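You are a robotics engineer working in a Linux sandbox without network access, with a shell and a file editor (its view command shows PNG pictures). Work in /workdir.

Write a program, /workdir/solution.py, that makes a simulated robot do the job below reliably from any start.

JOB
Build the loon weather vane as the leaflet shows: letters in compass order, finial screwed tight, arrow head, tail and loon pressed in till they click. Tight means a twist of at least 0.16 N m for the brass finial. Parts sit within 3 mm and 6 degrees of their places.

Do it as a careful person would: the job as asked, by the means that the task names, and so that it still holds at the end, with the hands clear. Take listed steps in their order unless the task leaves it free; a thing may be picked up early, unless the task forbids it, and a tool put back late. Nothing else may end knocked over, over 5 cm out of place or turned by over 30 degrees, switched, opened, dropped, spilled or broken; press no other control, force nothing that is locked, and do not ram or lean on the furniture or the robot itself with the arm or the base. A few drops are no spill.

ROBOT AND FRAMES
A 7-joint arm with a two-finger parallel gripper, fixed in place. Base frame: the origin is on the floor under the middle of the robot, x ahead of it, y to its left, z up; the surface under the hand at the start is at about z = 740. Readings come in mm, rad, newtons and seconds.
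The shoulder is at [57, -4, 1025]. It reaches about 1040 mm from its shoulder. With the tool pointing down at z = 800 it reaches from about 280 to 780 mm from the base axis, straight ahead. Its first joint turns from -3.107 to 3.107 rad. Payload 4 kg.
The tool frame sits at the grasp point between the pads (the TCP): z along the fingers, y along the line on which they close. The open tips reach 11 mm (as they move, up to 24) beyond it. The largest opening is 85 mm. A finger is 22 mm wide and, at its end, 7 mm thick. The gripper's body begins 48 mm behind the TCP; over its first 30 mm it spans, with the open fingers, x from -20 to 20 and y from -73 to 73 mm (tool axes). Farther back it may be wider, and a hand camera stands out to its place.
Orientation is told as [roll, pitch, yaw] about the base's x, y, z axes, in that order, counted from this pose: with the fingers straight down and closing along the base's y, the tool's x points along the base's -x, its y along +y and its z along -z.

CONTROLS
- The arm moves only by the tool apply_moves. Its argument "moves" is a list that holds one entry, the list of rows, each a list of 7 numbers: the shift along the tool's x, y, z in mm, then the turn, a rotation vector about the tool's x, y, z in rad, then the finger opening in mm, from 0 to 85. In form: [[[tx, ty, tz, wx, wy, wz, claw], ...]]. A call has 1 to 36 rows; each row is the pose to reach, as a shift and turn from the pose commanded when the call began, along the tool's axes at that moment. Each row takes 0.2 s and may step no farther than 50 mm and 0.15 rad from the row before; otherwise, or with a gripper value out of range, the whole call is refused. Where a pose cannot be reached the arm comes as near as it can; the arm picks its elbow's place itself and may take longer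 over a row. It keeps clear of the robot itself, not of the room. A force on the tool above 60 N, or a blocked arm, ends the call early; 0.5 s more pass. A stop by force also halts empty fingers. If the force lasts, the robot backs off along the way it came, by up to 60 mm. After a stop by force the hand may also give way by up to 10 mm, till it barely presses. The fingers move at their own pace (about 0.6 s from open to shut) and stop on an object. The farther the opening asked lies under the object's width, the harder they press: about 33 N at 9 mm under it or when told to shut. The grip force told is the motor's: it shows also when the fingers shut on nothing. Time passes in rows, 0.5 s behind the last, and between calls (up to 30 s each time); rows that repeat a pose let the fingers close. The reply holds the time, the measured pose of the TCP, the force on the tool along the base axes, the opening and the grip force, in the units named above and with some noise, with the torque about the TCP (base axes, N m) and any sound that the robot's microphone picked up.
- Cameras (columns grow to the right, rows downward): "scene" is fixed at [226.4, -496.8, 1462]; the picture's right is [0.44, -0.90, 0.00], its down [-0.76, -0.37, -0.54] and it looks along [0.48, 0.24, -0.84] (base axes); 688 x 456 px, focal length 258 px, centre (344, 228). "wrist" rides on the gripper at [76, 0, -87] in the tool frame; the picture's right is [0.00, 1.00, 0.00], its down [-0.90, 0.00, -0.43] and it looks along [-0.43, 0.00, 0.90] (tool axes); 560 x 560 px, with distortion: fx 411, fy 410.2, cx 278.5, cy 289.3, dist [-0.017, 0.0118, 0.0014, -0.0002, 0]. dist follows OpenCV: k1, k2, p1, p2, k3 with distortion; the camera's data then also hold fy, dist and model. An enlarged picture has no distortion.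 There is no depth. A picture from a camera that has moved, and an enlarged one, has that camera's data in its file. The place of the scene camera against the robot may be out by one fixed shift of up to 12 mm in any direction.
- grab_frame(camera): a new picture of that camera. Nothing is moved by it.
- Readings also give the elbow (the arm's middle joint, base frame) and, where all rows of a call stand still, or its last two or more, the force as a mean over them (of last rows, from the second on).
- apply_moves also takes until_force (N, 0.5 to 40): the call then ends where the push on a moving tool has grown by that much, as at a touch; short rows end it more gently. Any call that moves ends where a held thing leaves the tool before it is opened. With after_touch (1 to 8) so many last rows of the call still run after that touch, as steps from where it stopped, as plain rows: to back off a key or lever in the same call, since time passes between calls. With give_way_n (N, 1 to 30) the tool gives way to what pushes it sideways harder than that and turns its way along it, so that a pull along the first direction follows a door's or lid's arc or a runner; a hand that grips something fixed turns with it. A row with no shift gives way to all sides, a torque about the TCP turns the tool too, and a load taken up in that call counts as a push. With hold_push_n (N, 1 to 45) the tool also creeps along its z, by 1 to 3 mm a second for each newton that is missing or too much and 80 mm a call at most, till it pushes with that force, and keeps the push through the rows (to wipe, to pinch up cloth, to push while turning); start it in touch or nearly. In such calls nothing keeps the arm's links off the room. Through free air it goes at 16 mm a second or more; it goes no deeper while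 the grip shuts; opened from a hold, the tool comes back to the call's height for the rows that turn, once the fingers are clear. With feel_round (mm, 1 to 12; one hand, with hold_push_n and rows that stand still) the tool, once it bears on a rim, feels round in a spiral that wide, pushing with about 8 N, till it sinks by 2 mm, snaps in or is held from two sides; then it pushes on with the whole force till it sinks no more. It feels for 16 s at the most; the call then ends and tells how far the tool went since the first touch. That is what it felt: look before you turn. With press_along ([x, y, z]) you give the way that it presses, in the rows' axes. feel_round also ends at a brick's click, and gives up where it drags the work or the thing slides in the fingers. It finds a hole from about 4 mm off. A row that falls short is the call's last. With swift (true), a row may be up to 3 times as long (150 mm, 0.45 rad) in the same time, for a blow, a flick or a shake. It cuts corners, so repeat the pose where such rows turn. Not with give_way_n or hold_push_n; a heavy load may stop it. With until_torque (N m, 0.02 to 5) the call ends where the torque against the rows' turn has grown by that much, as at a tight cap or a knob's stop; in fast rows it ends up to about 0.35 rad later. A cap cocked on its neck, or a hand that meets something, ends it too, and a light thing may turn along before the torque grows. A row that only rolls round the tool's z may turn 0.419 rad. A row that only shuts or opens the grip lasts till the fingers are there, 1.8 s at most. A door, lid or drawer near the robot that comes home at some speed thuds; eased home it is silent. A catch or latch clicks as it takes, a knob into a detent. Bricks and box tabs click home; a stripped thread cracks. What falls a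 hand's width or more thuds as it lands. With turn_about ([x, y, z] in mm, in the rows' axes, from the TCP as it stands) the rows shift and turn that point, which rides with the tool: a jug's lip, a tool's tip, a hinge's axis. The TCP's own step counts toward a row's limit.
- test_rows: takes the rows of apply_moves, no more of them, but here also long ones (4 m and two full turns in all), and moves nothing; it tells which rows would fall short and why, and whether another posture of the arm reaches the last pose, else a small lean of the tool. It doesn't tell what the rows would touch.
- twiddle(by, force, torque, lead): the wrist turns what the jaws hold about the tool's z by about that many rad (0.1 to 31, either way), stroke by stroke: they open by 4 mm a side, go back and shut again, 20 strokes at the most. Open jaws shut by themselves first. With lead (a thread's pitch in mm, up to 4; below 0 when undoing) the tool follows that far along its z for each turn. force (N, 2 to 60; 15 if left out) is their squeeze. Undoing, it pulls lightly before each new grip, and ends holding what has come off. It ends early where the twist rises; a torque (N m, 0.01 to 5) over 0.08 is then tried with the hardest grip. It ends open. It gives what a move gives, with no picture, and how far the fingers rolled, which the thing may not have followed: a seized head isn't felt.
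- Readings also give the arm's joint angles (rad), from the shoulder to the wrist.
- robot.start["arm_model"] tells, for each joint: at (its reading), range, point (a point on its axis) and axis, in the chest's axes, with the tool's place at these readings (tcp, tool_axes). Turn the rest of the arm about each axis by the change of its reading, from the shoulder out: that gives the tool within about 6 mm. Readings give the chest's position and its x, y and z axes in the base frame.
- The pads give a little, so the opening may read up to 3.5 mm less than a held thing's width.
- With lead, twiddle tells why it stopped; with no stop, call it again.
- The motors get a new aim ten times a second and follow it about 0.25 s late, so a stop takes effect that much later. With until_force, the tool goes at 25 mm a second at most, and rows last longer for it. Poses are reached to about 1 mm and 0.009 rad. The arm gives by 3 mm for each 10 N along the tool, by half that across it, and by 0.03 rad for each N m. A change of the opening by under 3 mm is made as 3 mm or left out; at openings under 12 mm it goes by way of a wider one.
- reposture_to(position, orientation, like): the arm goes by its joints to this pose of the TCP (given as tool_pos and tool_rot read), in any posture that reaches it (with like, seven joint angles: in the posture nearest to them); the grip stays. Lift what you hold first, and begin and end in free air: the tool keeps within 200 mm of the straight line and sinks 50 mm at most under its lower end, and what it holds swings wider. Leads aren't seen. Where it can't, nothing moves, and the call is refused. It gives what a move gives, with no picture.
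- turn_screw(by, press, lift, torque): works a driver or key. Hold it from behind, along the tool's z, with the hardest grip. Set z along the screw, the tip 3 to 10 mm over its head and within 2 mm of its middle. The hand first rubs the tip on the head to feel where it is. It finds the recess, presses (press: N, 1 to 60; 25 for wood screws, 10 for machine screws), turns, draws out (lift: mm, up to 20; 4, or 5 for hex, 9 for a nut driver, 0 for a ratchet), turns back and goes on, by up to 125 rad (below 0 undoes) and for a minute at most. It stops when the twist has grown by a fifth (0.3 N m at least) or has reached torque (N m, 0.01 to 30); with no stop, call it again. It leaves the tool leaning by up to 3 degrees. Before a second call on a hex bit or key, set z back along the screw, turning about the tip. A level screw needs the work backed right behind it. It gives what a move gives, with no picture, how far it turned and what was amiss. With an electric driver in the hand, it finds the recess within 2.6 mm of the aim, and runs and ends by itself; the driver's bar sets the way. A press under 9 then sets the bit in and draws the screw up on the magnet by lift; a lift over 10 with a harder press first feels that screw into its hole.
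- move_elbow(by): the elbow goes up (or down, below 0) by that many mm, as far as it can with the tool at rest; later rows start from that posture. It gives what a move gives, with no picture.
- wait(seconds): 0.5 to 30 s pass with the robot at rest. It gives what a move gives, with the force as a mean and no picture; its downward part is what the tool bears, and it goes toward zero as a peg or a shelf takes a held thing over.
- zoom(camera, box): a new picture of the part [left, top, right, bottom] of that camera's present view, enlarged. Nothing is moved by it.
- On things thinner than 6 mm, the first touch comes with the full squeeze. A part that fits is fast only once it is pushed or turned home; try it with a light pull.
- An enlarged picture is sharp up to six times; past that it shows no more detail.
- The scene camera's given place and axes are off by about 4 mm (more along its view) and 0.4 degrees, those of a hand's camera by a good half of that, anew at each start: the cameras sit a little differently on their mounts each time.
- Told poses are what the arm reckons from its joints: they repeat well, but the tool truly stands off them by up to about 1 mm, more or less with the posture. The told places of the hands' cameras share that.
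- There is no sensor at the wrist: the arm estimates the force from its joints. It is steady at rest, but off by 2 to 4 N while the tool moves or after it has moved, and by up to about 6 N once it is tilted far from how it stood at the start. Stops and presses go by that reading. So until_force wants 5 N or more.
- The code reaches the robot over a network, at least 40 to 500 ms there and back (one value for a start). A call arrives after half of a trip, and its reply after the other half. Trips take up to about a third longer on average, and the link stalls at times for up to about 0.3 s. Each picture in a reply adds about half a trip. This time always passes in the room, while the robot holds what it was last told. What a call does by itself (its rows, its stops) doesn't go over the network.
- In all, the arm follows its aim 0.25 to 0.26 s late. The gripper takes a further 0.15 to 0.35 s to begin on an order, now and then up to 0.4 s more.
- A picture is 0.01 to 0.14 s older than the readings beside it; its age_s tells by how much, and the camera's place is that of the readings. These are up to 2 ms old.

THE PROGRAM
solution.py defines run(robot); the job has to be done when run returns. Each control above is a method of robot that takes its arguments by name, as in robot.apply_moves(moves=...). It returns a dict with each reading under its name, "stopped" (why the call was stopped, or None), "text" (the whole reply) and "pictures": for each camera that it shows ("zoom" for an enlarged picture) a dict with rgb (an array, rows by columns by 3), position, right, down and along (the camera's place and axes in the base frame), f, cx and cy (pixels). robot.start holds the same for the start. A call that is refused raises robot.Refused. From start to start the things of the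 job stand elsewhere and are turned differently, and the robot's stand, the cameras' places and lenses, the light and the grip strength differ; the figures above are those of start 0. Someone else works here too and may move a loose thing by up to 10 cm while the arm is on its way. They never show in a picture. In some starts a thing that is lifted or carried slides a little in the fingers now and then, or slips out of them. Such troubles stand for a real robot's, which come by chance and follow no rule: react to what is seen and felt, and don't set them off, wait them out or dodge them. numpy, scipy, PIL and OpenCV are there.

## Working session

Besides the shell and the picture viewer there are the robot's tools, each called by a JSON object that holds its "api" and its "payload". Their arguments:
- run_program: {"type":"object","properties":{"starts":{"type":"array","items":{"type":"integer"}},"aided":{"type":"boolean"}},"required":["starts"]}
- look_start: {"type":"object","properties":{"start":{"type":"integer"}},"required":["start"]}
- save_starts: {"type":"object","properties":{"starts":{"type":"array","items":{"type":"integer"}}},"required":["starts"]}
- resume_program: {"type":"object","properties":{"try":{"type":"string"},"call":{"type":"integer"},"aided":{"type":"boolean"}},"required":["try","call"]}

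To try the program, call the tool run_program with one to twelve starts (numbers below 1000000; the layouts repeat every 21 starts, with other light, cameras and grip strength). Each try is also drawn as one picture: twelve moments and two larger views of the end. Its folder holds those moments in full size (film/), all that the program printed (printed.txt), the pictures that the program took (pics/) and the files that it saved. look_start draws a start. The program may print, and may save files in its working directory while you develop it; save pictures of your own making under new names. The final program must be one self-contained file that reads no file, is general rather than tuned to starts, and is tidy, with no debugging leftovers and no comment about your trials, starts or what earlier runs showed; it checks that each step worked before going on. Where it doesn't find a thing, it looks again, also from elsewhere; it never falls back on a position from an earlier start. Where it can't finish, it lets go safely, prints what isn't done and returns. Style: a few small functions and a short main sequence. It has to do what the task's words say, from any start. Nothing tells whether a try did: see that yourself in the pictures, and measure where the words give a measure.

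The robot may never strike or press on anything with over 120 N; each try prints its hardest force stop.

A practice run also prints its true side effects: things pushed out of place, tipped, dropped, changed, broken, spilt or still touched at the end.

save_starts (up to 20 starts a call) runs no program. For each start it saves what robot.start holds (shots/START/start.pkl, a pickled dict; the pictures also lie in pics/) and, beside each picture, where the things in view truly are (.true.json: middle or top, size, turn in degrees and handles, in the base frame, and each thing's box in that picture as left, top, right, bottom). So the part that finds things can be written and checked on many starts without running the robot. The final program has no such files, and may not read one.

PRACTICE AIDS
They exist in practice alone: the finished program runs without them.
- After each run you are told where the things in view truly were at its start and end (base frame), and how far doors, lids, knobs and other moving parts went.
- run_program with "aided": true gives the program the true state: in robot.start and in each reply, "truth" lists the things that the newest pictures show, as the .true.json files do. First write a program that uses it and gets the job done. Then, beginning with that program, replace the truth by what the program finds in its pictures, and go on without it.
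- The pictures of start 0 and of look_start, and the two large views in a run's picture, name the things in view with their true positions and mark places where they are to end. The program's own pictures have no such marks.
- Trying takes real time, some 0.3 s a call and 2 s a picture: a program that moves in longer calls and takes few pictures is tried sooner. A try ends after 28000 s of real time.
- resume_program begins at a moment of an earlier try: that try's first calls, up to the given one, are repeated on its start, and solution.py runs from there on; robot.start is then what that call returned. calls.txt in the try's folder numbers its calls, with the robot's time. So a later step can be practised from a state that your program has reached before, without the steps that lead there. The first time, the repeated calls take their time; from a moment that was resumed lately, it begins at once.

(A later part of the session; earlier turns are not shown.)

```bash
cd /workdir; dev/build.sh; cat src/a_head.py src/b_shapes.py src/c_vision.py
```

```text
1997 solution.py
"""Builds the loon weather vane as its leaflet shows.

Lengths are in mm, angles in rad, poses are 4x4 matrices in the robot's base frame.
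"""
import contextlib
import functools
import itertools
from dataclasses import dataclass, replace

import cv2
import numpy as np
from scipy import fft
from scipy.spatial import ConvexHull, cKDTree
from scipy.spatial.transform import Rotation

PI = np.pi
UP = np.array([0.0, 0.0, 1.0])
TABLE_TOP, TABLE_SIZE = 740.0, (715.0, 1240.0)


class Setback(Exception):
    """A step did not go as planned."""


# ---------------------------------------------------------------- poses

def shift(x=0.0, y=0.0, z=0.0):
    pose = np.eye(4)
    pose[:3, 3] = x, y, z
    return pose


def turn(axis, angle):
    i, j = {"x": (1, 2), "y": (2, 0), "z": (0, 1)}[axis]
    pose = np.eye(4)
    pose[i, i] = pose[j, j] = np.cos(angle)
    pose[j, i], pose[i, j] = np.sin(angle), -np.sin(angle)
    return pose


def twist(vector):
    """The pose that has this shift and rotation vector."""
    pose = shift(*vector[:3])
    pose[:3, :3] = Rotation.from_rotvec(vector[3:]).as_matrix()
    return pose


def untwist(pose):
    return np.r_[pose[:3, 3], Rotation.from_matrix(pose[:3, :3]).as_rotvec()]


def inverse(pose):
    back = np.eye(4)
    back[:3, :3] = pose[:3, :3].T
    back[:3, 3] = -back[:3, :3] @ pose[:3, 3]
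    return back


def apply(pose, points):
    return np.asarray(points, float) @ pose[:3, :3].T + pose[:3, 3]


def unit(vectors):
    return vectors / (np.linalg.norm(vectors, axis=-1, keepdims=True) + 1e-12)


def grid_on(pose, half_x, half_y, cell):
    """Points in rows along the pose's x and columns along its y."""
    xs, ys = np.meshgrid(*[np.arange(-half, half + cell / 2, cell) for half in (half_x, half_y)], indexing="ij")
    return apply(pose, np.stack([xs, ys, 0 * xs], -1))


def wrap(angle, period=2 * PI):
    return (angle + period / 2) % period - period / 2


def yaw_of(pose):
    return np.arctan2(pose[1, 0], pose[0, 0])


def upright(pose):
    return pose[2, 2] > 0.99


def angle_between(a, b):
    return np.linalg.norm(untwist(inverse(a) @ b)[3:])


# ---------------------------------------------------------------- shapes
# A piece is a stack of rings, each with the same number of corners.

def lathe(profile, sides=32):
    """A round piece about z from its (radius, z) profile."""
    angles = np.arange(sides) * 2 * PI / sides
    return np.array([[(r * np.cos(a), r * np.sin(a), z) for a in angles] for r, z in profile])


def block(profile, x=0.0):
    """A rectangular piece from its (length, width, z) profile."""
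    corners = (1, 1), (-1, 1), (-1, -1), (1, -1)
    return np.array([[(x + i * l / 2, j * w / 2, z) for i, j in corners] for l, w, z in profile])


def box(length, width, low, high, x=0.0):
    return block([(0, 0, low), (length, width, low), (length, width, high), (0, 0, high)], x)


def socket(length, width, wall, floor, high, x=0.0):
    outer = length + 2 * wall, width + 2 * wall
    return block([(0, 0, 0), (*outer, 0), (*outer, high), (length, width, high), (length, width, floor),
                  (0, 0, floor)], x)


def plate(outline, thickness):
    """A flat piece from its convex (x, z) outline."""
    outline = np.array(outline, float)
    middle = np.tile(outline.mean(0), (len(outline), 1))
    layers = (middle, -1), (outline, -1), (outline, 1), (middle, 1)
    return np.array([np.insert(ring, 1, side * thickness / 2, axis=1) for ring, side in layers])


def stroke(x0, z0, x1, z1, width=6.0):
    a, b = np.array([x0, z0], float), np.array([x1, z1], float)
    across = unit(b - a)[::-1] * [-width / 2, width / 2]
    return plate([a - across, b - across, b + across, a + across], 7.15)


def tab(thickness):
    return block([(0, 0, -14), (9.6, thickness - 2.4, -14), (12, thickness, -12.8), (12, thickness, 0), (0, 0, 0)])


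def bored(outside, bore):
    """A round piece with a chamfered bore from its outer profile."""
    high = outside[-1][1]
    return lathe([(bore + 1, 0), *outside, (bore + 1, high), (bore, high - 1), (bore, 1), (bore + 1, 0)])


def ball(radius, collar, high, bore):
    angles = np.linspace(-1, 1, 13) * np.arccos(collar / radius)
    belly = [(radius * np.cos(a), high / 2 + radius * np.sin(a)) for a in angles]
    return bored([(collar, 0), *belly, (collar, high)], bore)


def letter(*strokes):
    return [tab(8), box(22, 9, 0, 7)] + [stroke(*s) for s in strokes]


class Shape:
    """The triangles, edges and surface points of a set of pieces."""

    def __init__(self, pieces):
        self.pieces = pieces
        triangles, edges = [], []
        for rings in pieces:
            beside = np.roll(rings, -1, axis=1)
            a, b, c, d = rings[:-1], beside[:-1], beside[1:], rings[1:]
            areas = np.cross(c - a, d - b)
            normals = unit(areas) * np.sign(np.sum(areas * (a + b + c + d)))
            triangles += [np.stack(corners, -2).reshape(-1, 3, 3) for corners in ((a, b, c), (a, c, d))]
            edges += [np.stack([a, b, normals, np.roll(normals, 1, 0)], -2).reshape(-1, 4, 3),
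                      np.stack([a, d, normals, np.roll(normals, 1, 1)], -2).reshape(-1, 4, 3)]
        triangles, edges = np.concatenate(triangles), np.concatenate(edges)
        sides = triangles[:, 1:] - triangles[:, :1]
        self.triangles = triangles[np.linalg.norm(np.cross(sides[:, 0], sides[:, 1]), axis=1) > 1e-6]
        self.edges = edges[np.linalg.norm(edges[:, 1] - edges[:, 0], axis=1) > 1e-6]
        self.corners = np.unique(self.triangles.reshape(-1, 3), axis=0)
        self.middle = (self.corners.min(0) + self.corners.max(0)) / 2
        self.radius = np.linalg.norm(self.corners - self.middle, axis=1).max()
        self.points = self._surface()

    def _surface(self):
        spacing, points = max(4.0, self.radius / 20), []
        for triangle in self.triangles:
            count = int(np.linalg.norm(triangle - np.roll(triangle, 1, 0), axis=1).max() / spacing) + 1
            i, j = np.triu_indices(count + 1)
            points.append(np.c_[i, j - i, count - j] @ triangle / count)
        points = np.concatenate(points)
        return points[np.unique(np.round(points / spacing), axis=0, return_index=True)[1]]

    def drop_seams(self):
        """Leaves out the stretches of edges that lie on another piece, as those don't show on a flat part."""
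        edges, shares = np.repeat(self.edges[None], 10, axis=0), np.linspace(0, 1, 11)[:, None, None]
        ends = (1 - shares) * self.edges[:, 0] + shares * self.edges[:, 1]
        edges[:, :, 0], edges[:, :, 1] = ends[:-1], ends[1:]
        hulls, middles = [ConvexHull(piece.reshape(-1, 3)).equations for piece in self.pieces], (ends[:-1] + ends[1:]) / 2
        self.edges = edges[sum((middles @ hull[:, :3].T + hull[:, 3]).max(-1) < 0.2 for hull in hulls) == 1]


CROSS_REACH = 98.0
ORNAMENT_PLACES = {"tail": -135.0, "loon": 75.0, "head": 135.0}
CROSS_ARM = [box(76, 9.25, 4.25, 16, x=50.3), socket(12.8, 8.8, 3.5, 3, 20, x=CROSS_REACH)]
SHAPES = {name: Shape(pieces) for name, pieces in {
    "mast": [box(160, 160, 0, 8), lathe([(0, 8), (40, 8), (20, 20), (14, 40), (0, 40)]),
             block([(0, 0, 40), (12, 12, 40), (12, 12, 106), (8, 8, 111), (0, 0, 111)]),
             lathe([(0, 106), (5, 106), (5, 223.5), (3.5, 225), (2.9, 225), (2.9, 235.8), (2, 237), (0, 237)], 16)],
    "large ball": [ball(27, 15, 51, 9)],
    "cross": [block([(12.8, 12.8, 0), (24.8, 24.8, 0), (24.8, 24.8, 20), (12.8, 12.8, 20), (12.8, 12.8, 0)])]
    + [apply(turn("z", k * PI / 2), piece) for k in range(4) for piece in CROSS_ARM],
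    "N": letter((-14, 7, -14, 47), (14, 7, 14, 47), (-14, 45, 14, 9)),
    "E": letter((-14, 7, -14, 47), (-17, 10, 17, 10), (-17, 27, 11, 27), (-17, 44, 17, 44)),
    "S": letter((-17, 10, 14, 10), (14, 9, 14, 28), (-14, 27, 14, 27), (-14, 26, -14, 45), (-14, 44, 17, 44)),
    "W": letter((-20, 47, -10.5, 7), (-10.5, 7, 0, 37), (0, 37, 10.5, 7), (10.5, 7, 20, 47)),
    "small ball": [ball(19, 12, 35, 5.5)],
    "sleeve": [bored([(9.6, 0), (10, 0.4), (10, 40.6), (9.6, 41)], 5.5)],
    "shaft": [bored([(12, 0), (12, 28)], 5.5), box(114, 8, 5, 15, x=-68.5), box(54, 8, 5, 15, x=38.5),
              box(41, 8, 5, 15, x=105)] + [socket(12.6, 6.6, 3.5, 3, 20, x) for x in ORNAMENT_PLACES.values()],
    "ring": [bored([(10.6, 0), (11, 0.4), (11, 8.6), (10.6, 9)], 5.5)],
    "finial": [lathe([(0, 13), (3, 13), (3, 0.8), (3.8, 0), (8.5, 0), (9, 0.5), (9, 12), (9.5, 12), (13.7, 15.5),
                      (13.7, 27), (5.5, 34), (1, 46), (0, 46)], 24)],
    "tail": [tab(6), box(18, 10, 0, 8), box(5, 7.5, 1, 8.25, x=-11.5),
             plate([(-12, -10), (-12, 5.75), (-28.5, 15), (-66, 15), (-53, -10)], 7.4),
             plate([(-12, -10), (-12, -25.75), (-28.5, -35), (-66, -35), (-53, -10)], 7.4)],
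    "loon": [tab(6), box(18, 10, 0, 8),
             plate([(-46, 13), (-36, 8), (22, 8), (28, 14), (24, 22), (4, 28), (-18, 27), (-36, 20)], 12),
             plate([(13, 22), (26, 20), (24, 38), (13, 38)], 10),
             plate([(11, 38), (26, 36), (33, 41), (28, 49), (19, 51), (12, 47)], 11),
             plate([(30, 38), (48, 42), (30, 45)], 5)],
    "head": [tab(6), box(18, 9.8, 0, 8), box(3, 7.5, 1, 9, x=10.5), plate([(11.5, -30), (54.5, -8), (11.5, 14)], 7.6)],
    "leaflet": [apply(shift(0, -95, 1) @ turn("x", -0.47), box(420, 2, 0, 297)), box(420, 193, 0, 2)],
    "letter stand": [box(70, 44, -24, -14), box(24, 20, -14, 0)],
    "ornament stand": [box(100, 44, -46, -36), box(21, 15, -36, 0)],
}.items()}
STACK = {"large ball": 40, "cross": 91, "small ball": 111, "sleeve": 146, "shaft": 187, "ring": 215, "finial": 225}
MAST_TOP, TAB_LENGTH, SOCKET_TOP = 237.0, 14.0, 20.0
ORDER = ("large ball", "cross", *"WSEN", "small ball", "sleeve", "shaft", "ring", "finial", "head", "tail", "loon")
STANDS = {**dict.fromkeys("NESW", "letter stand"), **dict.fromkeys(ORNAMENT_PLACES, "ornament stand")}
HOSTS = {**dict.fromkeys(STACK, "mast"), **dict.fromkeys("NESW", "cross"), **dict.fromkeys(ORNAMENT_PLACES, "shaft")}
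ROUND = ("large ball", "small ball", "sleeve", "ring", "finial")
TURNS = {"mast": 4, "cross": 4, **dict.fromkeys(ROUND, 24)}
for flat_part in STANDS:
    SHAPES[flat_part].drop_seams()


def middle_of(name, pose):
    return apply(pose, SHAPES[name].middle)


def stand_height(name):
    return -SHAPES[STANDS[name]].corners[:, 2].min()


def in_stand(name, pose):
    return name in STANDS and upright(pose) and abs(pose[2, 3] - TABLE_TOP - stand_height(name)) < 7


def lying(name, tilt):
    """The part tilted like this and resting on the level of zero."""
    return shift(z=-apply(tilt, SHAPES[name].corners)[:, 2].min()) @ tilt


def turned_alike(name, pose):
    """The poses in which the part looks the same."""
    count = TURNS.get(name, 1)
    return [pose @ turn("z", 2 * PI * k / count) for k in range(count)]


# ---------------------------------------------------------------- fitting shapes to pictures

class View:
    """An undistorted picture with its camera's pose, in whatever frame the fitted poses use."""

    def __init__(self, rgb, camera, focal, centre):
        self.rgb, self.camera, self.focal, self.centre = rgb, camera, focal, np.array(centre)
        self.eye = camera[:3, 3]
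        self.screens, self.focus, self.depth = np.empty((0, 3, 3)), self.eye, np.inf

    def tone(self):
        return cv2.GaussianBlur(np.log(self.rgb.astype(np.float32) + 20), (0, 0), 1.0)

    def project(self, points):
        local = (points - self.eye) @ self.camera[:3, :3]
        return self.centre + self.focal * local[..., :2] / np.maximum(local[..., 2:], 1.0)

    def scale(self, points):
        """Pixels per mm at these points."""
        return self.focal / np.maximum((points - self.eye) @ self.camera[:3, 2], 1.0)

    def shows(self, points, border=2):
        pixels = self.project(points)
        return np.all((pixels > border) & (pixels < np.array(self.rgb.shape[1::-1]) - 1 - border), axis=-1)

    def on_level(self, pixels, z):
        rays = np.concatenate([(pixels - self.centre) / self.focal, np.ones_like(pixels[..., :1])], -1)
        rays = rays @ self.camera[:3, :3].T
        return self.eye + rays * (z - self.eye[2]) / rays[..., 2:]


def sample(image, pixels):
    pixels = pixels.astype(np.float32)
    return cv2.remap(image, pixels[..., 0], pixels[..., 1], cv2.INTER_LINEAR, borderMode=cv2.BORDER_REPLICATE)


def hidden(view, points, triangles):
    """Which points lie behind one of the triangles."""
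    pixels, spots = view.project(triangles), view.project(points)
    corners = triangles[np.all((pixels.max(1) > spots.min(0)) & (pixels.min(1) < spots.max(0)), axis=1)] - view.eye
    corners = corners[np.abs(np.linalg.det(corners)) > 1e-3]
    rays = points - view.eye
    rays = rays - 0.6 * unit(rays)
    weights = (np.linalg.inv(corners.transpose(0, 2, 1)).reshape(-1, 3) @ rays.T).reshape(-1, 3, len(points))
    return ((weights.min(1) > 1e-7) & (weights.sum(1) > 1)).any(0)


def outline(shape, pose, view, count=500):
    """Points on the shape's outlines and sharp edges that the view shows, and their directions, in its frame."""
    a, b, left, right = shape.edges.transpose(1, 0, 2)
    eye = apply(inverse(pose), view.eye)
    front = np.sum(left * (eye - a), 1) > 0, np.sum(right * (eye - a), 1) > 0
    keep = (front[0] != front[1]) | (front[0] & (np.sum(left * right, 1) < 0.8))
    a, b = a[keep], b[keep]
    lengths = np.linalg.norm(unit(b - eye) - unit(a - eye), axis=1)
    ends = np.cumsum(lengths)
    along = (np.arange(6 * count) + 0.5) * ends[-1] / (6 * count)
    index = np.searchsorted(ends, along)
    points = b[index] - (b - a)[index] * ((ends[index] - along) / lengths[index])[:, None]
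    placed = apply(pose, points)
    shown = np.flatnonzero(view.shows(placed, 6) & (np.linalg.norm(placed - view.focus, axis=1) < view.depth))
    shown = shown[::len(shown) // count + 1]
    if len(shown):
        screens = np.concatenate([apply(pose, shape.triangles), view.screens])
        shown = shown[~hidden(view, placed[shown], screens)]
    return points[shown], unit(b - a)[index[shown]]


def across_edges(view, pose, points, directions):
    """The pixels of edge points and the picture's directions across the edges."""
    pixels = view.project(apply(pose, points))
    along = unit(view.project(apply(pose, points + 0.1 * directions)) - pixels)
    return pixels, along[:, ::-1] * [1, -1]


def contrast(view, pixels, normals, reach):
    """The change of colour across each edge, for each whole pixel from -reach to reach."""
    steps = np.arange(-reach - 1, reach + 2)[None, :, None] * normals[:, None]
    sideways = (normals[:, ::-1] * [1, -1])[:, None]
    tone = sum(sample(view.tone, pixels[:, None] + steps + k * sideways) for k in (-1.5, 0, 1.5)) / 3
    return np.linalg.norm(tone[:, 2:] - tone[:, :-2], axis=-1)


def nearest_edges(view, pixels, normals, reach):
    """How far off the nearest clear edge lies for each point, in pixels, and how clear it is."""
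    size = int(np.ceil(reach)) + 1
    change = contrast(view, pixels, normals, size)
    before, here, after = change[:, :-2], change[:, 1:-1], change[:, 2:]
    offsets = np.arange(1 - size, size) + (after - before) / (2 * np.maximum(2 * here - before - after, 1e-6))
    peaks = (here >= before) & (here > after)
    clarity = np.where(peaks, here / (here + 0.12) * np.exp(-(np.clip(offsets, -99, 99) / reach) ** 2), 0)
    best = np.arange(len(pixels)), clarity.argmax(1)
    return np.where(peaks, offsets, 0)[best], np.where(peaks & (here > 0.035), here / (here + 0.12), 0)[best]


class Tracing:
    """A shape's edges just where one picture shows them; those that run across the picture count most."""

    def __init__(self, shape, pose, view):
        points, directions = outline(shape, pose, view)
        pixels, normals = across_edges(view, pose, points, directions)
        scales, camera = view.scale(apply(pose, points)), inverse(pose) @ view.camera
        offsets, clarity = nearest_edges(view, pixels, normals, 0.7 * scales.mean())
        points = points + (normals * (offsets / scales)[:, None]) @ camera[:3, :2].T
        lengths = 0.1 * directions * (0.25 + np.abs(normals[:, 1:])) * (clarity[:, None] > 0.3)
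        sights = unit(camera[:3, 3] - points)
        self.edges = np.stack([points - lengths, points + lengths, sights, -sights], 1)
        self.triangles, self.middle, self.radius = np.empty((0, 3, 3)), shape.middle, shape.radius


def nudged(pose, frame, vector):
    """The pose shifted and turned by a twist that is given in this frame."""
    return frame @ twist(vector) @ inverse(frame) @ pose


def edge_motion(view, points, normals, frame):
    """How each edge moves across itself in the picture for the six parts of a twist in the frame."""
    axes = frame[:3, :3].T
    steps = [*axes, *(np.cross(axis, points - frame[:3, 3]) for axis in axes)]
    pixels = view.project(points)
    return np.stack([np.sum((view.project(points + 1e-4 * step) - pixels) * normals, 1) for step in steps], 1) / 1e-4


def rough_fit(shape, pose, views, spread, frame):
    """The few poses within +-spread at which most edges find an edge in the pictures, each with its votes."""
    edges = [(view, *outline(shape, pose, view, 300)) for view in views]
    edges = [(view, *across_edges(view, pose, points, directions), apply(pose, points))
             for view, points, directions in edges if len(points) > 4]
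    if not edges:
        return [(0.0, pose)]
    lever = np.linalg.norm(np.concatenate([points for *_, points in edges]) - frame[:3, 3], axis=1).max()
    levers, grain = np.array([1, 1, 1, lever, lever, lever]), 0.35
    while np.prod(2 * np.round(spread * levers / grain) + 1) > 12000:
        grain *= 1.1
    counts = np.round(spread * levers / grain)
    grid = np.array(list(itertools.product(*[np.arange(-n, n + 1) * grain / l for n, l in zip(counts, levers)])))
    votes = []
    for view, pixels, normals, points in edges:
        moves = edge_motion(view, points, normals, frame).astype(np.float32) @ grid.T.astype(np.float32)
        reach = int(np.abs(moves).max()) + 2
        change = contrast(view, pixels, normals, reach)
        width = 2 * int(0.5 * grain * view.scale(frame[:3, 3])) + 3
        clarity = cv2.dilate(change ** 2 / (change ** 2 + 0.01), np.ones((1, width)))
        votes.append(np.take_along_axis(clarity, (moves + reach + 0.5).astype(int), 1))
    votes = np.concatenate(votes).mean(0) * (1 - 0.02 * np.sum((grid / np.maximum(spread, 1e-9)) ** 2, 1))
    peaks = []
    while len(peaks) < 5 and votes.max() > 0:
        best = grid[votes.argmax()]
        peaks.append((votes.max(), nudged(pose, frame, best)))
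        votes[np.abs((grid - best) * levers).max(1) < max(1.5 * grain, 1.0)] = 0
    return peaks or [(0.0, pose)]


def fine_fit(shape, pose, views, spread, frame):
    """Draws the shape onto the pictures' edges; gives the pose and how well its edges are borne out, 0 to 1."""
    stiffness = np.diag(1 / np.maximum(spread, 1e-6) ** 2)
    total, found = np.zeros(6), [np.zeros(1)]
    for reach in (1.2, 0.8, 0.5, 0.35):
        edges = [(view, *outline(shape, pose, view)) for view in views]
        for _ in range(2):
            normal, pull, found = stiffness.copy(), -stiffness @ total, [np.zeros(1)]
            for view, points, directions in edges:
                if len(points) < 5:
                    continue
                scale = view.scale(apply(pose, points.mean(0)))
                width = max(reach * scale, 1.5)
                pixels, normals = across_edges(view, pose, points, directions)
                offsets, clarity = nearest_edges(view, pixels, normals, width)
                motion = edge_motion(view, apply(pose, points), normals, frame)
                weights = clarity / (1 + (2 * offsets / width) ** 2) ** 2 / scale ** 2 * 300 / max(len(points), 100)
                normal += motion.T @ (motion * weights[:, None])
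                pull += motion.T @ (weights * offsets)
                found.append(np.minimum(clarity / 0.6, 1) * np.exp(-(offsets / width) ** 2))
            step = np.linalg.solve(normal, pull)
            pose, total = nudged(pose, frame, step), total + step
    return pose, np.concatenate(found).mean()


def fit(shape, pose, views, spread, frame=None, tries=5):
    """Searches within +-spread, the limits of a twist in the frame; gives the best pose and its fine score."""
    frame = shift(*apply(pose, shape.middle)) if frame is None else frame
    spread, step = np.array(spread, float), 0.26 if shape.radius < 100 else 0.13
    near = np.r_[spread[:3], np.minimum(spread[3:], step / 2)]
    search = near * (near * [1, 1, 1, *[min(shape.radius, 60)] * 3] > 1)
    counts = np.ceil(np.round((spread - near)[3:] / step, 3))
    peaks = [(votes * (1 - 0.1 * min(np.linalg.norm(start), 0.7)), peak)
             for start in itertools.product(*[np.arange(-count, count + 1) * step for count in counts])
             for votes, peak in rough_fit(shape, nudged(pose, frame, (0, 0, 0, *start)), views, search, frame)]
    peaks.sort(key=lambda peak: -peak[0])
    fits = [fine_fit(shape, peak, views, near, frame) for votes, peak in peaks[:tries] if votes >= 0.8 * peaks[0][0]]
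    return max(fits, key=lambda result: result[1])
```

```bash
cd /workdir; cat src/d_hand.py src/e_plan.py
```

```text
# ---------------------------------------------------------------- the robot's build

SHOULDER = np.array([60.0, 0.0, 1025.0])
UPPER_ARM, FOREARM, WRIST = 420.8, 314.3, 309.5
EASY_REACH, FULL_REACH = 728.0, 733.5
JOINT_RANGES = np.array([(-2.9, 2.9), (-0.6, 2.1), (0.1, 2.48), (-2.7, 2.7), (0.3, 2.0), (-2.95, 2.95)])
WIDEST, CAMERA_TILT = 85.0, 0.446


def aimed(heading, lean):
    """The tool with its camera towards heading and its fingers leaning that way from straight down."""
    return turn("z", heading) @ turn("y", -lean) @ turn("x", PI)


def azimuth(point):
    return np.arctan2(point[1] - SHOULDER[1], point[0] - SHOULDER[0])


def joints_for(pose):
    """The angles of all joints but the third, which stays at zero so that the elbow is up."""
    wrist = apply(pose, (0, 0, -WRIST)) - SHOULDER
    bend = np.arccos(np.clip((wrist @ wrist - UPPER_ARM ** 2 - FOREARM ** 2) / (2 * UPPER_ARM * FOREARM), -1, 1))
    swing = np.arctan2(wrist[1], wrist[0])
    slope = np.arctan2(np.hypot(*wrist[:2]), wrist[2])
    slope -= np.arctan2(FOREARM * np.sin(bend), UPPER_ARM + FOREARM * np.cos(bend))
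    rest = turn("y", -slope - bend) @ turn("z", -swing) @ pose @ turn("z", PI)
    return np.array([swing, slope, bend, -np.arctan2(rest[1, 2], rest[0, 2]), np.arccos(np.clip(rest[2, 2], -1, 1)),
                     -np.arctan2(rest[2, 1], -rest[2, 0])])


def links_at(joints):
    """The poses of the elbow, the wrist and the tool."""
    elbow = shift(*SHOULDER) @ turn("z", joints[0]) @ turn("y", joints[1]) @ shift(z=UPPER_ARM)
    wrist = elbow @ turn("y", joints[2]) @ shift(z=FOREARM)
    return elbow, wrist, wrist @ turn("z", -joints[3]) @ turn("y", joints[4]) @ turn("z", PI - joints[5]) @ shift(z=WRIST)


def leeway(pose):
    """How far the joints stay from the ends of their ranges; below zero where the pose is out of reach."""
    joints, slack = joints_for(pose), FULL_REACH - np.linalg.norm(apply(pose, (0, 0, -WRIST)) - SHOULDER)
    return min(*joints - JOINT_RANGES[:, 0], *JOINT_RANGES[:, 1] - joints, slack / 60)


def tip_at(opening):
    """How far the fingertips, which swing on links, reach beyond the tool's origin."""
    return np.sqrt(57.5 ** 2 - (opening / 2 - 6) ** 2) - 33.5


class Bodies:
    """Convex bodies, each given by points on it."""

    def __init__(self, groups):
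        hulls = [ConvexHull(points) for points in groups]
        planes = [np.unique(hull.equations.round(4), axis=0) for hull in hulls]
        self.groups, self.planes = groups, np.concatenate(planes).astype(np.float32)
        self.splits = np.cumsum([len(p) for p in planes[:-1]])
        self.triangles = np.concatenate([hull.points[hull.simplices] for hull in hulls])
        self.corners = np.concatenate([hull.points[hull.vertices] for hull in hulls])

    def distances(self, points, most):
        near = np.all((points > self.corners.min(0) - most) & (points < self.corners.max(0) + most), axis=1)
        heights = self.planes[:, :3] @ points[near].T.astype(np.float32) + self.planes[:, 3:]
        distances = np.full(len(points), most)
        distances[near] = np.min([body.max(0) for body in np.split(heights, self.splits)], axis=0, initial=most)
        return distances


def corners_of(xs, ys, zs):
    return np.array(list(itertools.product(xs, ys, zs)), float)


@functools.lru_cache(maxsize=None)
def fingers_at(opening, shut=None):
    """The fingers at this opening, with the room that their pads sweep in closing to shut."""
    y, tip = opening / 2, tip_at(opening)
    pad = [corners_of((-x, x), (gap / 2, gap / 2 + 7.5), (tip_at(gap) - 37.5, tip_at(gap) - back))
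           for gap in (opening, shut or opening) for x, back in ((11, 2.8), (8.2, 0))]
    finger = [np.concatenate(pad),
              corners_of((-8, 8), (y + 6, y + 13), (tip - 40, tip - 8)),
              np.r_[corners_of((-14, 14), (y + 1, y + 14), (tip - 39,)), corners_of((-14, 14), (y + 32,), (tip - 48,)),
                    corners_of((-20, 20), (7, 20), (-80,)), corners_of((-14, 14), (69,), (tip - 82, tip - 106))]]
    return Bodies(finger + [points * (1, -1, 1) for points in finger])


@functools.lru_cache(maxsize=None)
def hand_at(opening, shut=None):
    palm = np.r_[corners_of((-20, 20), (-20, 20), (-48,)), lathe([(40, -95), (40, -140)], 8).reshape(-1, 3)]
    camera = apply(shift(76, 0, -87) @ turn("y", -CAMERA_TILT), corners_of((-15, 15), (-15, 15), (-32, 1)))
    fittings = [corners_of((0, 72), (-8, 8), (-126, -102)), corners_of((-60, 0), (-18, 18), (-130, -80)),
                corners_of((0, 76), (-47, 47), (-175, -138))]
    wrist = lathe([(49, -135), (49, -360)], 8).reshape(-1, 3)
    return Bodies(fingers_at(opening, shut).groups + fittings + [palm, camera, wrist])


def finger_pads(opening):
    """The two pads, each a rubber face on a metal plate, for finding the camera's place on the hand."""
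    arc, tip = np.linspace(0, PI / 2, 6), tip_at(opening)
    side = np.r_[[(11, tip - 37.5)], np.c_[6.2 + 4.8 * np.cos(arc), tip - 4.8 + 4.8 * np.sin(arc)]]
    return Shape([plate(np.r_[side, side[::-1] * (-1, 1)], thickness) + (0, way * (opening / 2 + y), 0)
                  for way in (-1, 1) for thickness, y in ((1.5, 0.75), (5, 4))])


# ---------------------------------------------------------------- choosing grasps and routes

FINGER_ROOM, RELEASE_ROOM, LIFT, RETREAT = 14, 8, 35, 40


def solids(things, without=None):
    """The shape and pose of each thing on the table."""
    return [(SHAPES[name.split(":")[0]], pose) for name, pose in things.items() if name not in (without, "table")]


class Obstacles:
    """The things that have been seen, the table's top, and the wall and fence beyond the table's edges."""

    def __init__(self, things, without=None, least_gap=1.0):
        clouds = [np.full((1, 3), 1e4)] + [apply(pose, shape.points) for shape, pose in solids(things, without)]
        self.points, self.firsts = np.concatenate(clouds), np.cumsum([0] + [len(cloud) for cloud in clouds[:-1]])
        self.to_table, self.least_gap = inverse(things["table"]), least_gap

    def room_gaps(self, tool, bodies):
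        """How near the bodies come to the wall, the fence and the table's top."""
        corners = apply(self.to_table @ tool, bodies.corners)
        return np.r_[np.array(TABLE_SIZE) / 2 - corners[:, :2].max(0), corners[:, 2].min()]

    def gaps(self, tool, bodies, most=30.0):
        """How near the bodies and the forearm come to each obstacle; the last is the table's top."""
        distances = bodies.distances(apply(inverse(tool), self.points), most)
        along = apply(inverse(links_at(joints_for(tool))[1]), self.points)
        along[:, 2] -= np.clip(along[:, 2], -FOREARM, 0)
        distances = np.minimum(distances, np.sqrt(np.einsum("ij,ij->i", along, along)) - 55)
        return np.r_[np.minimum.reduceat(distances, self.firsts), self.room_gaps(tool, bodies)]

    def strain(self, tools, bodies):
        """A cost for the arm's posture at these poses; infinite where one is out of reach or outside the room."""
        if self.room_gaps(tools[0], bodies).min() < self.least_gap + 0.4 or leeway(tools[0]) <= 0:
            return np.inf
        spare = min(leeway(tool) for tool in tools)
        return max(1 - spare / 0.4, 0) ** 2 + 2 * max(1 - spare / 0.12, 0) if spare > 0 else np.inf

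    def crowding(self, tools, bodies):
        """A cost for how near to things these poses are; infinite where one touches something."""
        gaps = np.inf
        for tool in tools:
            gaps = np.minimum(gaps, self.gaps(tool, bodies))
            if gaps.min() < self.least_gap:
                return np.inf
        return np.sum(np.maximum(1 - gaps[:-1] / 25, 0) ** 3)

    def easiest(self, options, bodies, limit=np.inf):
        """The cost and the choice of the easiest option; each is a choice, its own cost and the poses it needs."""
        best = limit, None
        options = [(cost + self.strain(tools, bodies), choice, tools) for choice, cost, tools in options]
        for cost, choice, tools in sorted(options, key=lambda option: option[0]):
            if cost < best[0]:
                best = min(best, (cost + self.crowding(tools, bodies), choice), key=lambda option: option[0])
        return best


@dataclass
class Pinch:
    """Where the pads may take a part: the hand comes from these headings, best with this lean and depth of grip."""
    width: int
    point: tuple
    headings: tuple
    lean: float = 0.0
    depth: float = 17.0
    cost: float = 0.0
    slant: float = 0.0
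    corners: tuple = (0,)


@dataclass
class Grasp:
    tool: np.ndarray
    width: int
    cost: float
    standoff: float = 75.0


FACES, EDGES, CORNERS = (0, PI), (PI / 2, -PI / 2), (-8, 0, 8)


def by_edges(width, x, z, slant=0.0, cost=3.0):
    """A pinch across a flat part's outline: best with the whole tips of the pads, but a corner of them will do."""
    return Pinch(width, (x, 0, z), EDGES, PI / 2, 6, cost, slant, CORNERS)


def calipers(name):
    """Pinches between opposite points of a flat part's outline, for getting it out of a tight spot."""
    points, pinches = np.unique(SHAPES[name].points[:, ::2].round(), axis=0), []
    for slant in np.arange(2, 11) * PI / 12:
        way, across = np.array([np.cos(slant), -np.sin(slant)]), np.array([np.sin(slant), np.cos(slant)])
        along = points @ way
        pairs = itertools.product(points[along < along.min() + 1.5], points[along > along.max() - 1.5])
        a, b = min(pairs, key=lambda pair: abs((pair[1] - pair[0]) @ across))
        if abs((b - a) @ across) < 8 and np.ptp(along) < 77:
            pinches.append(by_edges(round(np.ptp(along)), *(a + b) / 2, slant, 5))
    return pinches


def askew(z, depth, widths):
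    """Pinches of a lying round part that close more and more along its axis; widths are given by slant."""
    return [Pinch(width, (0, 0, z), EDGES, 1.2, depth, 3, slant) for slant, width in widths.items()]


PINCHES = {
    "large ball": [Pinch(53, (0, 0, 25.5), (0,), 0.8, 17), *askew(25.5, 17, {0.5: 53, 1.05: 59, PI / 2: 51})],
    "cross": [Pinch(10, (x, 0, 12), FACES, 0, 10, x / 80) for x in (30, 48, 66)],
    **{name: [Pinch(8, (0, 0, 28), FACES), by_edges(width, 0, z), by_edges(12, 0, -9, 0, 5), *calipers(name)]
       for name, width, z in (("N", 34, 34), ("E", 34, 44), ("S", 34, 44), ("W", 46, 47))},
    "small ball": [Pinch(37, (0, 0, 17.5), (0,), 0.5, 12.5), *askew(17.5, 12.5, {0.5: 37, 1.05: 42, PI / 2: 35})],
    "sleeve": [Pinch(20, (0, 0, 26), (0,), 0.4), Pinch(20, (0, 0, 26), (0,), 0.7, 10, 1.5, 0, CORNERS),
               by_edges(41, 0, 20.5, PI / 2)],
    "shaft": [*(Pinch(8, (x, 0, 11), FACES, 0, 8.5) for x in (-29, 29)),
              Pinch(24, (0, 0, 23), tuple(np.arange(8) * PI / 4), 0, 6, 2.5, 0, CORNERS),
              *(by_edges(10, x, 10, PI / 2) for x in (-29, 29))],
    "ring": [Pinch(22, (0, 0, 7), (0,), 0, 5.5), Pinch(22, (0, 0, 4.5), (0,), 0.6, 5, 2, 0, CORNERS)],
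    "finial": [Pinch(27, (0, 0, 21), (0,)), *askew(23, 11, {PI / 2: 46})],
    "tail": [Pinch(8, (-26, 0, 3), FACES, 0, 17), Pinch(10, (0, 0, 6), FACES, 0, 4.5, 2),
             by_edges(75, -28.5, 9), *calipers("tail")],
    "loon": [Pinch(12, (0, 0, 20), FACES, 0, 11), by_edges(74, -9, 14), by_edges(19, -22, 17, PI / 2), *calipers("loon")],
    "head": [Pinch(8, (26, 0, -2), FACES, 0, 14), Pinch(10, (0, 0, 6), FACES, 0, 4.5, 2),
             by_edges(65, 23, 1.5, 0.245), *calipers("head")],
}


@functools.lru_cache(maxsize=None)
def grasps_of(name):
    """The grasps that leave the hand clear of the part itself, the best first."""
    grasps, leans = [], np.arange(-23, 25) * PI / 24
    for pinch in PINCHES[name]:
        hand = hand_at(min(pinch.width + RELEASE_ROOM, WIDEST))
        for heading, lean, corner, share in itertools.product(pinch.headings, leans, pinch.corners, (1, 0.85, 0.7, 0.5)):
            tool = shift(*pinch.point) @ turn("y", pinch.slant) @ aimed(heading, lean)
            tool = tool @ shift(corner, 0, share * pinch.depth - tip_at(pinch.width))
            cost = pinch.cost + 0.5 * abs(lean - pinch.lean) + np.clip(-lean, 0, 1) + 1.2 * (1 - share)
            if hand.distances(apply(inverse(tool), SHAPES[name].points), 5.0).min() > 0:
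                grasps.append(Grasp(tool, pinch.width, cost))
    return sorted(grasps, key=lambda grasp: grasp.cost)


def shun(name, failed):
    """Makes the grasps that are much like one that has failed less welcome."""
    for grasp in grasps_of(name):
        grasp.cost += 1.0 * (grasp.width == failed.width and angle_between(grasp.tool, failed.tool) < 0.1)
    grasps_of(name).sort(key=lambda grasp: grasp.cost)


def backed_off(tool, distance):
    return tool @ shift(z=-distance)


def handy(poses, grasp):
    """The poses, each with its tool and a cost, in which the fingers come from above and close about level."""
    tools = np.reshape(poses, (-1, 4, 4)) @ grasp.tool
    return [(poses[k], tools[k], 3 * abs(tools[k, 2, 1]))
            for k in np.flatnonzero((tools[:, 2, 2] < 0.15) & (np.abs(tools[:, 2, 1]) < 0.55))]


def picking(obstacles, poses, grasp, limit=np.inf):
    """The cost of taking a part with this grasp, and the best of its alike poses to take it by."""
    options = [(pose, cost, [tool, backed_off(tool, 30), backed_off(tool, grasp.standoff), shift(z=LIFT) @ tool])
               for pose, tool, cost in handy(poses, grasp)]
    return obstacles.easiest(options, hand_at(min(grasp.width + FINGER_ROOM, WIDEST), grasp.width), limit)


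def placing(obstacles, seats, grasp, rise, limit=np.inf):
    """The cost of lowering a part by rise with this grasp and letting go, and the best of the seats for it."""
    options = [(seat, cost, [shift(z=z) @ tool for z in np.linspace(0, rise, 2 + int(rise / 35))]
                + [backed_off(tool, RETREAT / 2), backed_off(tool, RETREAT)]) for seat, tool, cost in handy(seats, grasp)]
    return obstacles.easiest(options, hand_at(min(grasp.width + RELEASE_ROOM, WIDEST), grasp.width), limit)


@dataclass
class Move:
    """How a part is taken from the pose in which it lies and brought to one of the seats."""
    cost: float
    grasp: Grasp
    pose: np.ndarray
    seats: list


def lying_alike(name, pose):
    """The poses in which the part looks the same, also end for end."""
    poses = turned_alike(name, pose)
    if name in ROUND and name != "finial" and not upright(pose):
        poses += turned_alike(name, pose @ shift(z=2 * SHAPES[name].middle[2]) @ turn("x", PI))
    return poses


def choose_move(things, name, seats, rise, grasps=None):
    """The easiest move that lowers the part by rise onto one of the seats, if there is any."""
    obstacles, poses, best = Obstacles(things, name), lying_alike(name, things[name]), None
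    for grasp in grasps or grasps_of(name):
        limit = (best.cost if best else np.inf) - grasp.cost
        if limit <= 0:
            break
        taking, pose = picking(obstacles, poses, grasp, limit) if handy(seats, grasp) else (np.inf, None)
        if pose is not None:
            setting, seat = placing(obstacles, seats, grasp, rise, limit - taking)
            if seat is not None:
                best = Move(grasp.cost + taking + setting, grasp, pose, seats)
    return best


def free_places(things, name):
    """The places on the table that are in easy reach and farthest from all things."""
    points = Obstacles(things, name).points
    needed = np.linalg.norm(SHAPES[name].corners[:, :2], axis=1).max() + 15
    spots = grid_on(things["table"], *np.array(TABLE_SIZE) / 2 - np.maximum((80, 130), 0.8 * needed), 20).reshape(-1, 3)
    room = cKDTree(points[:, :2]).query(spots[:, :2])[0]
    merit = np.minimum(room, needed + 80) - 0.25 * np.abs(np.linalg.norm((spots - SHOULDER)[:, :2], axis=1) - 560)
    places = []
    for spot in spots[room > needed][np.argsort(-merit[room > needed])]:
        if len(places) < 3 and all(np.linalg.norm(spot - place) > 150 for place in places):
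            places.append(spot)
    return places


def standing_stops(things, name, places):
    """The poses in which a part can be left upright: well into a stand where it has room, else at the places."""
    if name not in STANDS:
        return [shift(*place) @ turn("z", k * PI / 6) for place in places for k in range(max(12 // TURNS.get(name, 1), 1))]
    others = Obstacles({key: pose for key, pose in things.items() if ":" not in key}, name).points
    stops = [pose @ shift(z=5) @ turn("z", yaw) for key, pose in things.items() if key.startswith(STANDS[name])
             for yaw in (0, PI)]
    return [stop for stop in stops if Bodies([apply(stop, SHAPES[name].corners)]).distances(others, 9.0).min() > 4]


def toppling_stops(things, name, place):
    """The poses in which a lying flat part stands on its edge, so far past upright that it falls onto its other face."""
    tilts = [turn("x", -0.4 * np.sign(things[name][2, 1])) @ turn("y", k * PI / 6) for k in range(12)]
    tilts = [lying(name, tilt @ shift(*-SHAPES[name].middle)) for tilt in tilts]
    return [shift(*place) @ turn("z", k * PI / 4) @ tilt for k in range(8) for tilt in tilts]


def choose_detour(things, name, stops, goes_on=lambda things: False):
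    """A move to one of the stops, each a list of seats; else one that lays the part down so that either can follow."""
    obstacles, poses = Obstacles(things, name), lying_alike(name, things[name])
    grasps = [grasp for grasp in grasps_of(name) if picking(obstacles, poses, grasp)[1] is not None]
    for seats in stops if grasps else ():
        move = choose_move(things, name, seats, 25, grasps)
        if move:
            return move
    as_it_lies = lying(name, shift(*-middle_of(name, things[name])) @ things[name])
    for place, k in itertools.product(free_places(things, name) if grasps else (), (0, 6, 3, 9, 1, 7, 4, 10, 2, 8, 5, 11)):
        stop = shift(*place) @ turn("z", k * PI / 6) @ as_it_lies
        later, move = {**things, name: stop}, choose_move(things, name, lying_alike(name, stop), 25, grasps)
        if move and (stops and choose_move(later, name, sum(stops, []), 25) or goes_on(later)):
            return move
    return None


def choose_drag(things, name):
    """Where the shut fingertips come down on a part and how they draw it into the open, if they can."""
    obstacles, points, options = Obstacles(things, name), apply(things[name], SHAPES[name].points), []
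    spot = points[np.linalg.norm(points - points.mean(0) - 15 * UP, axis=1).argmin()]
    around = cKDTree(obstacles.points[obstacles.points[:, 2] > points[:, 2].min() + 2])
    for way in (90 * turn("z", k * PI / 6)[:3, 0] for k in range(12)):
        rooms = [around.query(points + share * way)[0].min() for share in np.linspace(0, 1, 10)]
        inside = np.all(np.abs(apply(obstacles.to_table, spot + way)[:2]) < np.array(TABLE_SIZE) / 2 - 50)
        cost = abs(np.linalg.norm((spot + way - SHOULDER)[:2]) - 560) / 60 - np.minimum(rooms, 60).mean() / 8
        for heading, lean in itertools.product(np.arange(12) * PI / 6, np.arange(-3, 4) * 0.3):
            tool = shift(*spot + (2 + 8 * abs(lean)) * UP) @ aimed(heading, lean) @ shift(z=-tip_at(0))
            tools = [shift(*share * way) @ tool for share in (0, 0.25, 0.5, 1)]
            if inside and min(rooms[1:]) > min(rooms[0], 4) - 1:
                options.append(((tool, way), cost + abs(lean), tools + [backed_off(tools[k], RETREAT) for k in (0, -1)]))
    return obstacles.easiest(options, hand_at(0))[1]


def between(start, goal, step=45.0, angle=0.14):
    """The poses of a straight move, without its start."""
    change = untwist(inverse(start) @ goal)
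    count = int(max(np.linalg.norm(change[:3]) / step, np.linalg.norm(change[3:]) / angle)) + 1
    return [start @ twist(change * k / count) for k in range(1, count + 1)]


def raised(tool, height):
    """The pose lifted to this height, then drawn in and tilted as far as the reach and the joints demand."""
    tool = shift(z=max(height - tool[2, 3], 0)) @ tool
    wrist = apply(tool, (0, 0, -WRIST)) - SHOULDER
    excess = np.hypot(*wrist[:2]) - np.sqrt(EASY_REACH ** 2 - wrist[2] ** 2)
    joints = joints_for(shift(*-max(excess, 0) * unit(wrist[:2])) @ tool)
    return links_at(np.clip(joints, *JOINT_RANGES.T))[2]


def climb(tool, height):
    return [raised(tool, z) for z in np.linspace(tool[2, 3], height, 2 + int(abs(height - tool[2, 3]) / 35))[1:]
            if z > tool[2, 3]]


def sweep(start, goal):
    """The poses of a move in which all joints turn evenly, with both ends."""
    first, last = joints_for(start), joints_for(goal)
    for count in itertools.count(int(np.abs(last - first).max() / 0.14) + 2):
        tools = [links_at(joints)[2] for joints in np.linspace(first, last, count)]
        if all(len(between(a, b)) == 1 for a, b in zip(tools, tools[1:])):
            return tools


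def shortfall(obstacles, bodies, tools, wanted):
    """How much nearer than wanted the bodies come to anything on their way; near things, the steps are short."""
    gaps = [obstacles.gaps(tool, bodies) for tool in tools]
    for k in range(1, len(tools)):
        if min(*gaps[k - 1][:-3], *gaps[k][:-3]) < 28:
            gaps += [obstacles.gaps(tool, bodies) for tool in between(tools[k - 1], tools[k], 7, 0.04)[:-1]]
    return np.max(wanted - gaps)


def way_out(obstacles, bodies, tool, wanted):
    """The shortest retreat, along the fingers or level, after which the way up is clear; it begins at the tool."""
    ways, retreats = [-tool[:3, 2]] + [turn("z", k * PI / 4)[:3, 0] for k in range(8)], []
    for steps, way in [(0, UP), *itertools.product((2, 4, 6, 9), ways)]:
        retreat = [shift(*20 * step * way) @ tool for step in range(steps + 1)]
        if steps == 0 or leeway(retreat[-1]) > 0:
            retreats.append((shortfall(obstacles, bodies, retreat + climb(retreat[-1], TABLE_TOP + 330), wanted), retreat))
            if retreats[-1][0] <= 0:
                break
    return min(retreats, key=lambda retreat: retreat[0])[1]


def find_route(obstacles, bodies, start, goal):
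    """The lowest way out, up, across and down that keeps clear of everything, or else the clearest one."""
    wanted = np.minimum(np.minimum(obstacles.gaps(start, bodies), obstacles.gaps(goal, bodies)) - 1, 25)
    if np.linalg.norm(start[:3, 3] - goal[:3, 3]) < 120 and shortfall(obstacles, bodies, sweep(start, goal), wanted) <= 0:
        return sweep(start, goal)[1:]
    ends, routes = [way_out(obstacles, bodies, tool, np.minimum(wanted, 8)) for tool in (start, goal)], []
    roomy = np.r_[np.full(len(wanted) - 3, 25), wanted[-3:]]
    for height in TABLE_TOP + np.arange(6, 13) * 35:
        up, down = [end + climb(end[-1], height) for end in ends]
        across = sweep(up[-1], down[-1])
        routes.append((shortfall(obstacles, bodies, across, roomy), up[:-1] + across + down[-2::-1]))
        if routes[-1][0] <= 0:
            break
    for _, route in sorted(routes, key=lambda route: route[0]):
        if shortfall(obstacles, bodies, route, np.minimum(wanted, 3)) <= 0:
            return route[1:] or route
    raise Setback("no clear way for the arm")
```

```bash
cd /workdir; cat src/f_arm.py
```

```text
# ---------------------------------------------------------------- the robot

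def camera_of(picture):
    pose = shift(*picture["position"])
    pose[:3, :3] = Rotation.from_matrix(np.array([picture[k] for k in ("right", "down", "along")]).T).as_matrix()
    return pose


class Arm:
    """The robot, with what it knows of the things around it and of the part in its fingers."""

    def __init__(self, robot):
        self.robot, self.reading, self.opening, self.sounds = robot, robot.start, WIDEST, ""
        self.lens = robot.start["pictures"]["wrist"]
        self.mount = inverse(self.tool) @ camera_of(self.lens)
        self.things, self.lost, self.fallen, self.built, self.north = {}, {}, set(), [], None
        self.held, self.grasp, self.in_hand, self.tracing = None, None, None, None

    @property
    def tool(self):
        pose = shift(*self.reading["tool_pos"])
        pose[:3, :3] = Rotation.from_euler("xyz", self.reading["tool_rot"]).as_matrix()
        return pose @ turn("y", PI)

    @property
    def width(self):
        return self.reading["grip_width"]

    def note(self, name, pose):
        """Takes in a thing's new pose; what is built on it moves along."""
        for part in self.built:
            if name in (HOSTS[part], "mast"):
                self.things[part] = pose @ inverse(self.things[name]) @ self.things[part]
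        self.things[name] = pose

    def find(self, name, pose):
        """Takes in where a lost thing is, and with a part that stands in a holder, where that is."""
        del self.lost[name]
        self.note(name, pose)
        if in_stand(name, pose):
            self.things[f"{STANDS[name]}:{name}"] = shift(*pose[:3, 3]) @ turn("z", yaw_of(pose))

    def lose(self, name, fallen=False):
        """Notes that a thing has to be looked for, and where it was last."""
        self.lost[name] = middle_of(name, self.things[name] if name == "mast" else self.things.pop(name))
        if fallen:
            self.fallen.add(name)

    def command(self, control, **arguments):
        """Gives a command; tells whether it ran to its end."""
        self.reading = getattr(self.robot, control)(**arguments)
        self.sounds += self.reading.get("heard") or ""
        if self.held:
            self.things[self.held] = self.tool @ self.in_hand
            if self.width < 3:
                name, self.held = self.held, None
                self.lose(name, fallen=True)
                shun(name, self.grasp)
                raise Setback(f"the {name} slipped out of the fingers")
        return not self.reading["stopped"]

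    def follow(self, tools, **options):
        """Moves through these poses and comes to rest; tells whether the last was reached without a stop."""
        tools = [step for a, b in zip([self.tool] + tools, tools) for step in between(a, b, 48, 0.145)] + tools[-1:] * 3
        for first in range(0, len(tools), 36):
            start, part = tools[first - 1] if first else self.tool, tools[first:first + 36]
            rows = [[*untwist(inverse(start) @ tool), self.opening] for tool in part]
            if not self.command("apply_moves", moves=[np.array(rows).tolist()], **options):
                self.command("wait", seconds=0.6)
                return False
            if np.linalg.norm(self.tool[:3, 3] - part[-1][:3, 3]) > 12 or angle_between(self.tool, part[-1]) > 0.08:
                return False
        return True

    def slide(self, goal, step=45.0, **options):
        return self.follow(between(self.tool, goal, step), **options)

    def settle(self, goal, tolerance=0.5):
        """Goes to a nearby pose and creeps up on what friction leaves of the way."""
        for share in (1, 0.7, 0.6, 0.5):
            error = untwist(inverse(self.tool) @ goal)
            if np.linalg.norm(error[:3]) < tolerance and np.linalg.norm(error[3:]) < 0.01:
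                return
            self.slide(self.tool @ twist(share * error), 20)

    def bodies(self):
        hand = hand_at(round(self.width))
        return Bodies(hand.groups + [apply(self.in_hand, SHAPES[self.held].points)]) if self.held else hand

    def travel(self, goal):
        if self.twisted():
            self.rise()
        if not self.follow(find_route(Obstacles(self.things, self.held), self.bodies(), self.tool, goal)):
            raise Setback("the arm stopped on its way")
        self.raise_elbow()

    def twisted(self):
        """Tells whether the arm has drifted far from the posture that the plans assume."""
        return np.abs(self.reading["joint angles"] - np.insert(joints_for(self.tool), 2, 0.0)).max() > 1.3

    def raise_elbow(self):
        if np.linalg.norm(self.reading["elbow"] - links_at(joints_for(self.tool))[0][:3, 3]) > 80:
            self.command("move_elbow", by=200)
            self.command("wait", seconds=0.5)

    def rise(self):
        """Goes up into free air and there takes the posture that the plans assume."""
        obstacles, bodies = Obstacles(self.things, self.held), self.bodies()
        way = way_out(obstacles, bodies, self.tool, np.minimum(obstacles.gaps(self.tool, bodies) - 1, 8))
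        self.follow(way + climb(way[-1], TABLE_TOP + 420))
        self.raise_elbow()
        if self.twisted() and self.tool[2, 3] > TABLE_TOP + 340:
            self.unwind()

    def unwind(self):
        """Draws the arm in high over the table and there turns the wrist back, going by the joints in short steps."""
        now, drawn_in = np.delete(self.reading["joint angles"], 2), (azimuth(self.things["table"][:3, 3]), 0, 1.6)
        stages = now, np.r_[drawn_in, now[3:]], np.r_[drawn_in, 0, 1.4, 0]
        for joints in np.concatenate([np.linspace(a, b, 8)[1:] for a, b in zip(stages, stages[1:])]):
            tool = links_at(joints)[2] @ turn("y", PI)
            with contextlib.suppress(self.robot.Refused):
                self.command("reposture_to", position=tool[:3, 3].tolist(), like=np.insert(joints, 2, 0.0).tolist(),
                             orientation=Rotation.from_matrix(tool[:3, :3]).as_euler("xyz").tolist())

    def grip(self, opening):
        self.opening = min(opening, WIDEST)
        self.command("apply_moves", moves=[[[0, 0, 0, 0, 0, 0, self.opening]] * 2])

    def expected_view(self, tool):
        """The hand's camera with the tool at this pose, for planning what to look at."""
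        return View(self.lens["rgb"], tool @ self.mount, self.lens["f"], (self.lens["cx"], self.lens["cy"]))

    def zoom(self, box):
        picture = self.robot.zoom(camera="wrist", box=box.tolist())["pictures"]["zoom"]
        return View(picture["rgb"], self.tool @ self.mount, picture["f"], (picture["cx"] - 0.5, picture["cy"] - 0.5))

    def look(self, point, size, name=None):
        """An enlarged picture of size mm around a point, which knows what may hide the thing of this name."""
        whole = self.expected_view(self.tool)
        side = len(whole.rgb)
        half = np.clip(whole.scale(point) * size / 2, side / 12, side / 2)
        middle = np.clip(whole.project(point), half, side - half)
        view = self.zoom(np.clip(np.r_[middle - half, middle + half], 0, side))
        if name:
            view.focus, view.depth = point, size
            view.screens = np.concatenate([self.screens(name), self.hand_screens(self.tool, name != self.held)])
        return view

    def screens(self, without):
        """The triangles of all things but one, and but the one in the hand."""
        others = {name: pose for name, pose in self.things.items() if name != self.held}
        return np.concatenate([np.empty((0, 3, 3))] + [apply(pose, shape.triangles) for shape, pose in solids(others, without)])

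    def hand_screens(self, tool, with_part=True):
        part = [apply(self.in_hand, SHAPES[self.held].triangles)] if self.held and with_part else []
        return apply(tool, np.concatenate([fingers_at(round(self.width)).triangles] + part))

    def calibrate(self):
        """Finds the camera's true place on the hand from its view of the open pads."""
        tool, pads = self.tool, finger_pads(self.width)
        views = [self.look(apply(tool, (3, y, -3)), 55) for y in (-45, 45)]
        pose, share = fit(pads, tool, views, (5, 5, 5, 0, 0, 0), tool)
        for _ in range(2):
            pose, share = fine_fit(pads, pose, views, np.array([3, 3, 3, 0.01, 0.01, 0.01]), tool)
        if share > 0.7:
            self.mount = inverse(pose) @ tool @ self.mount
        return share > 0.7
```

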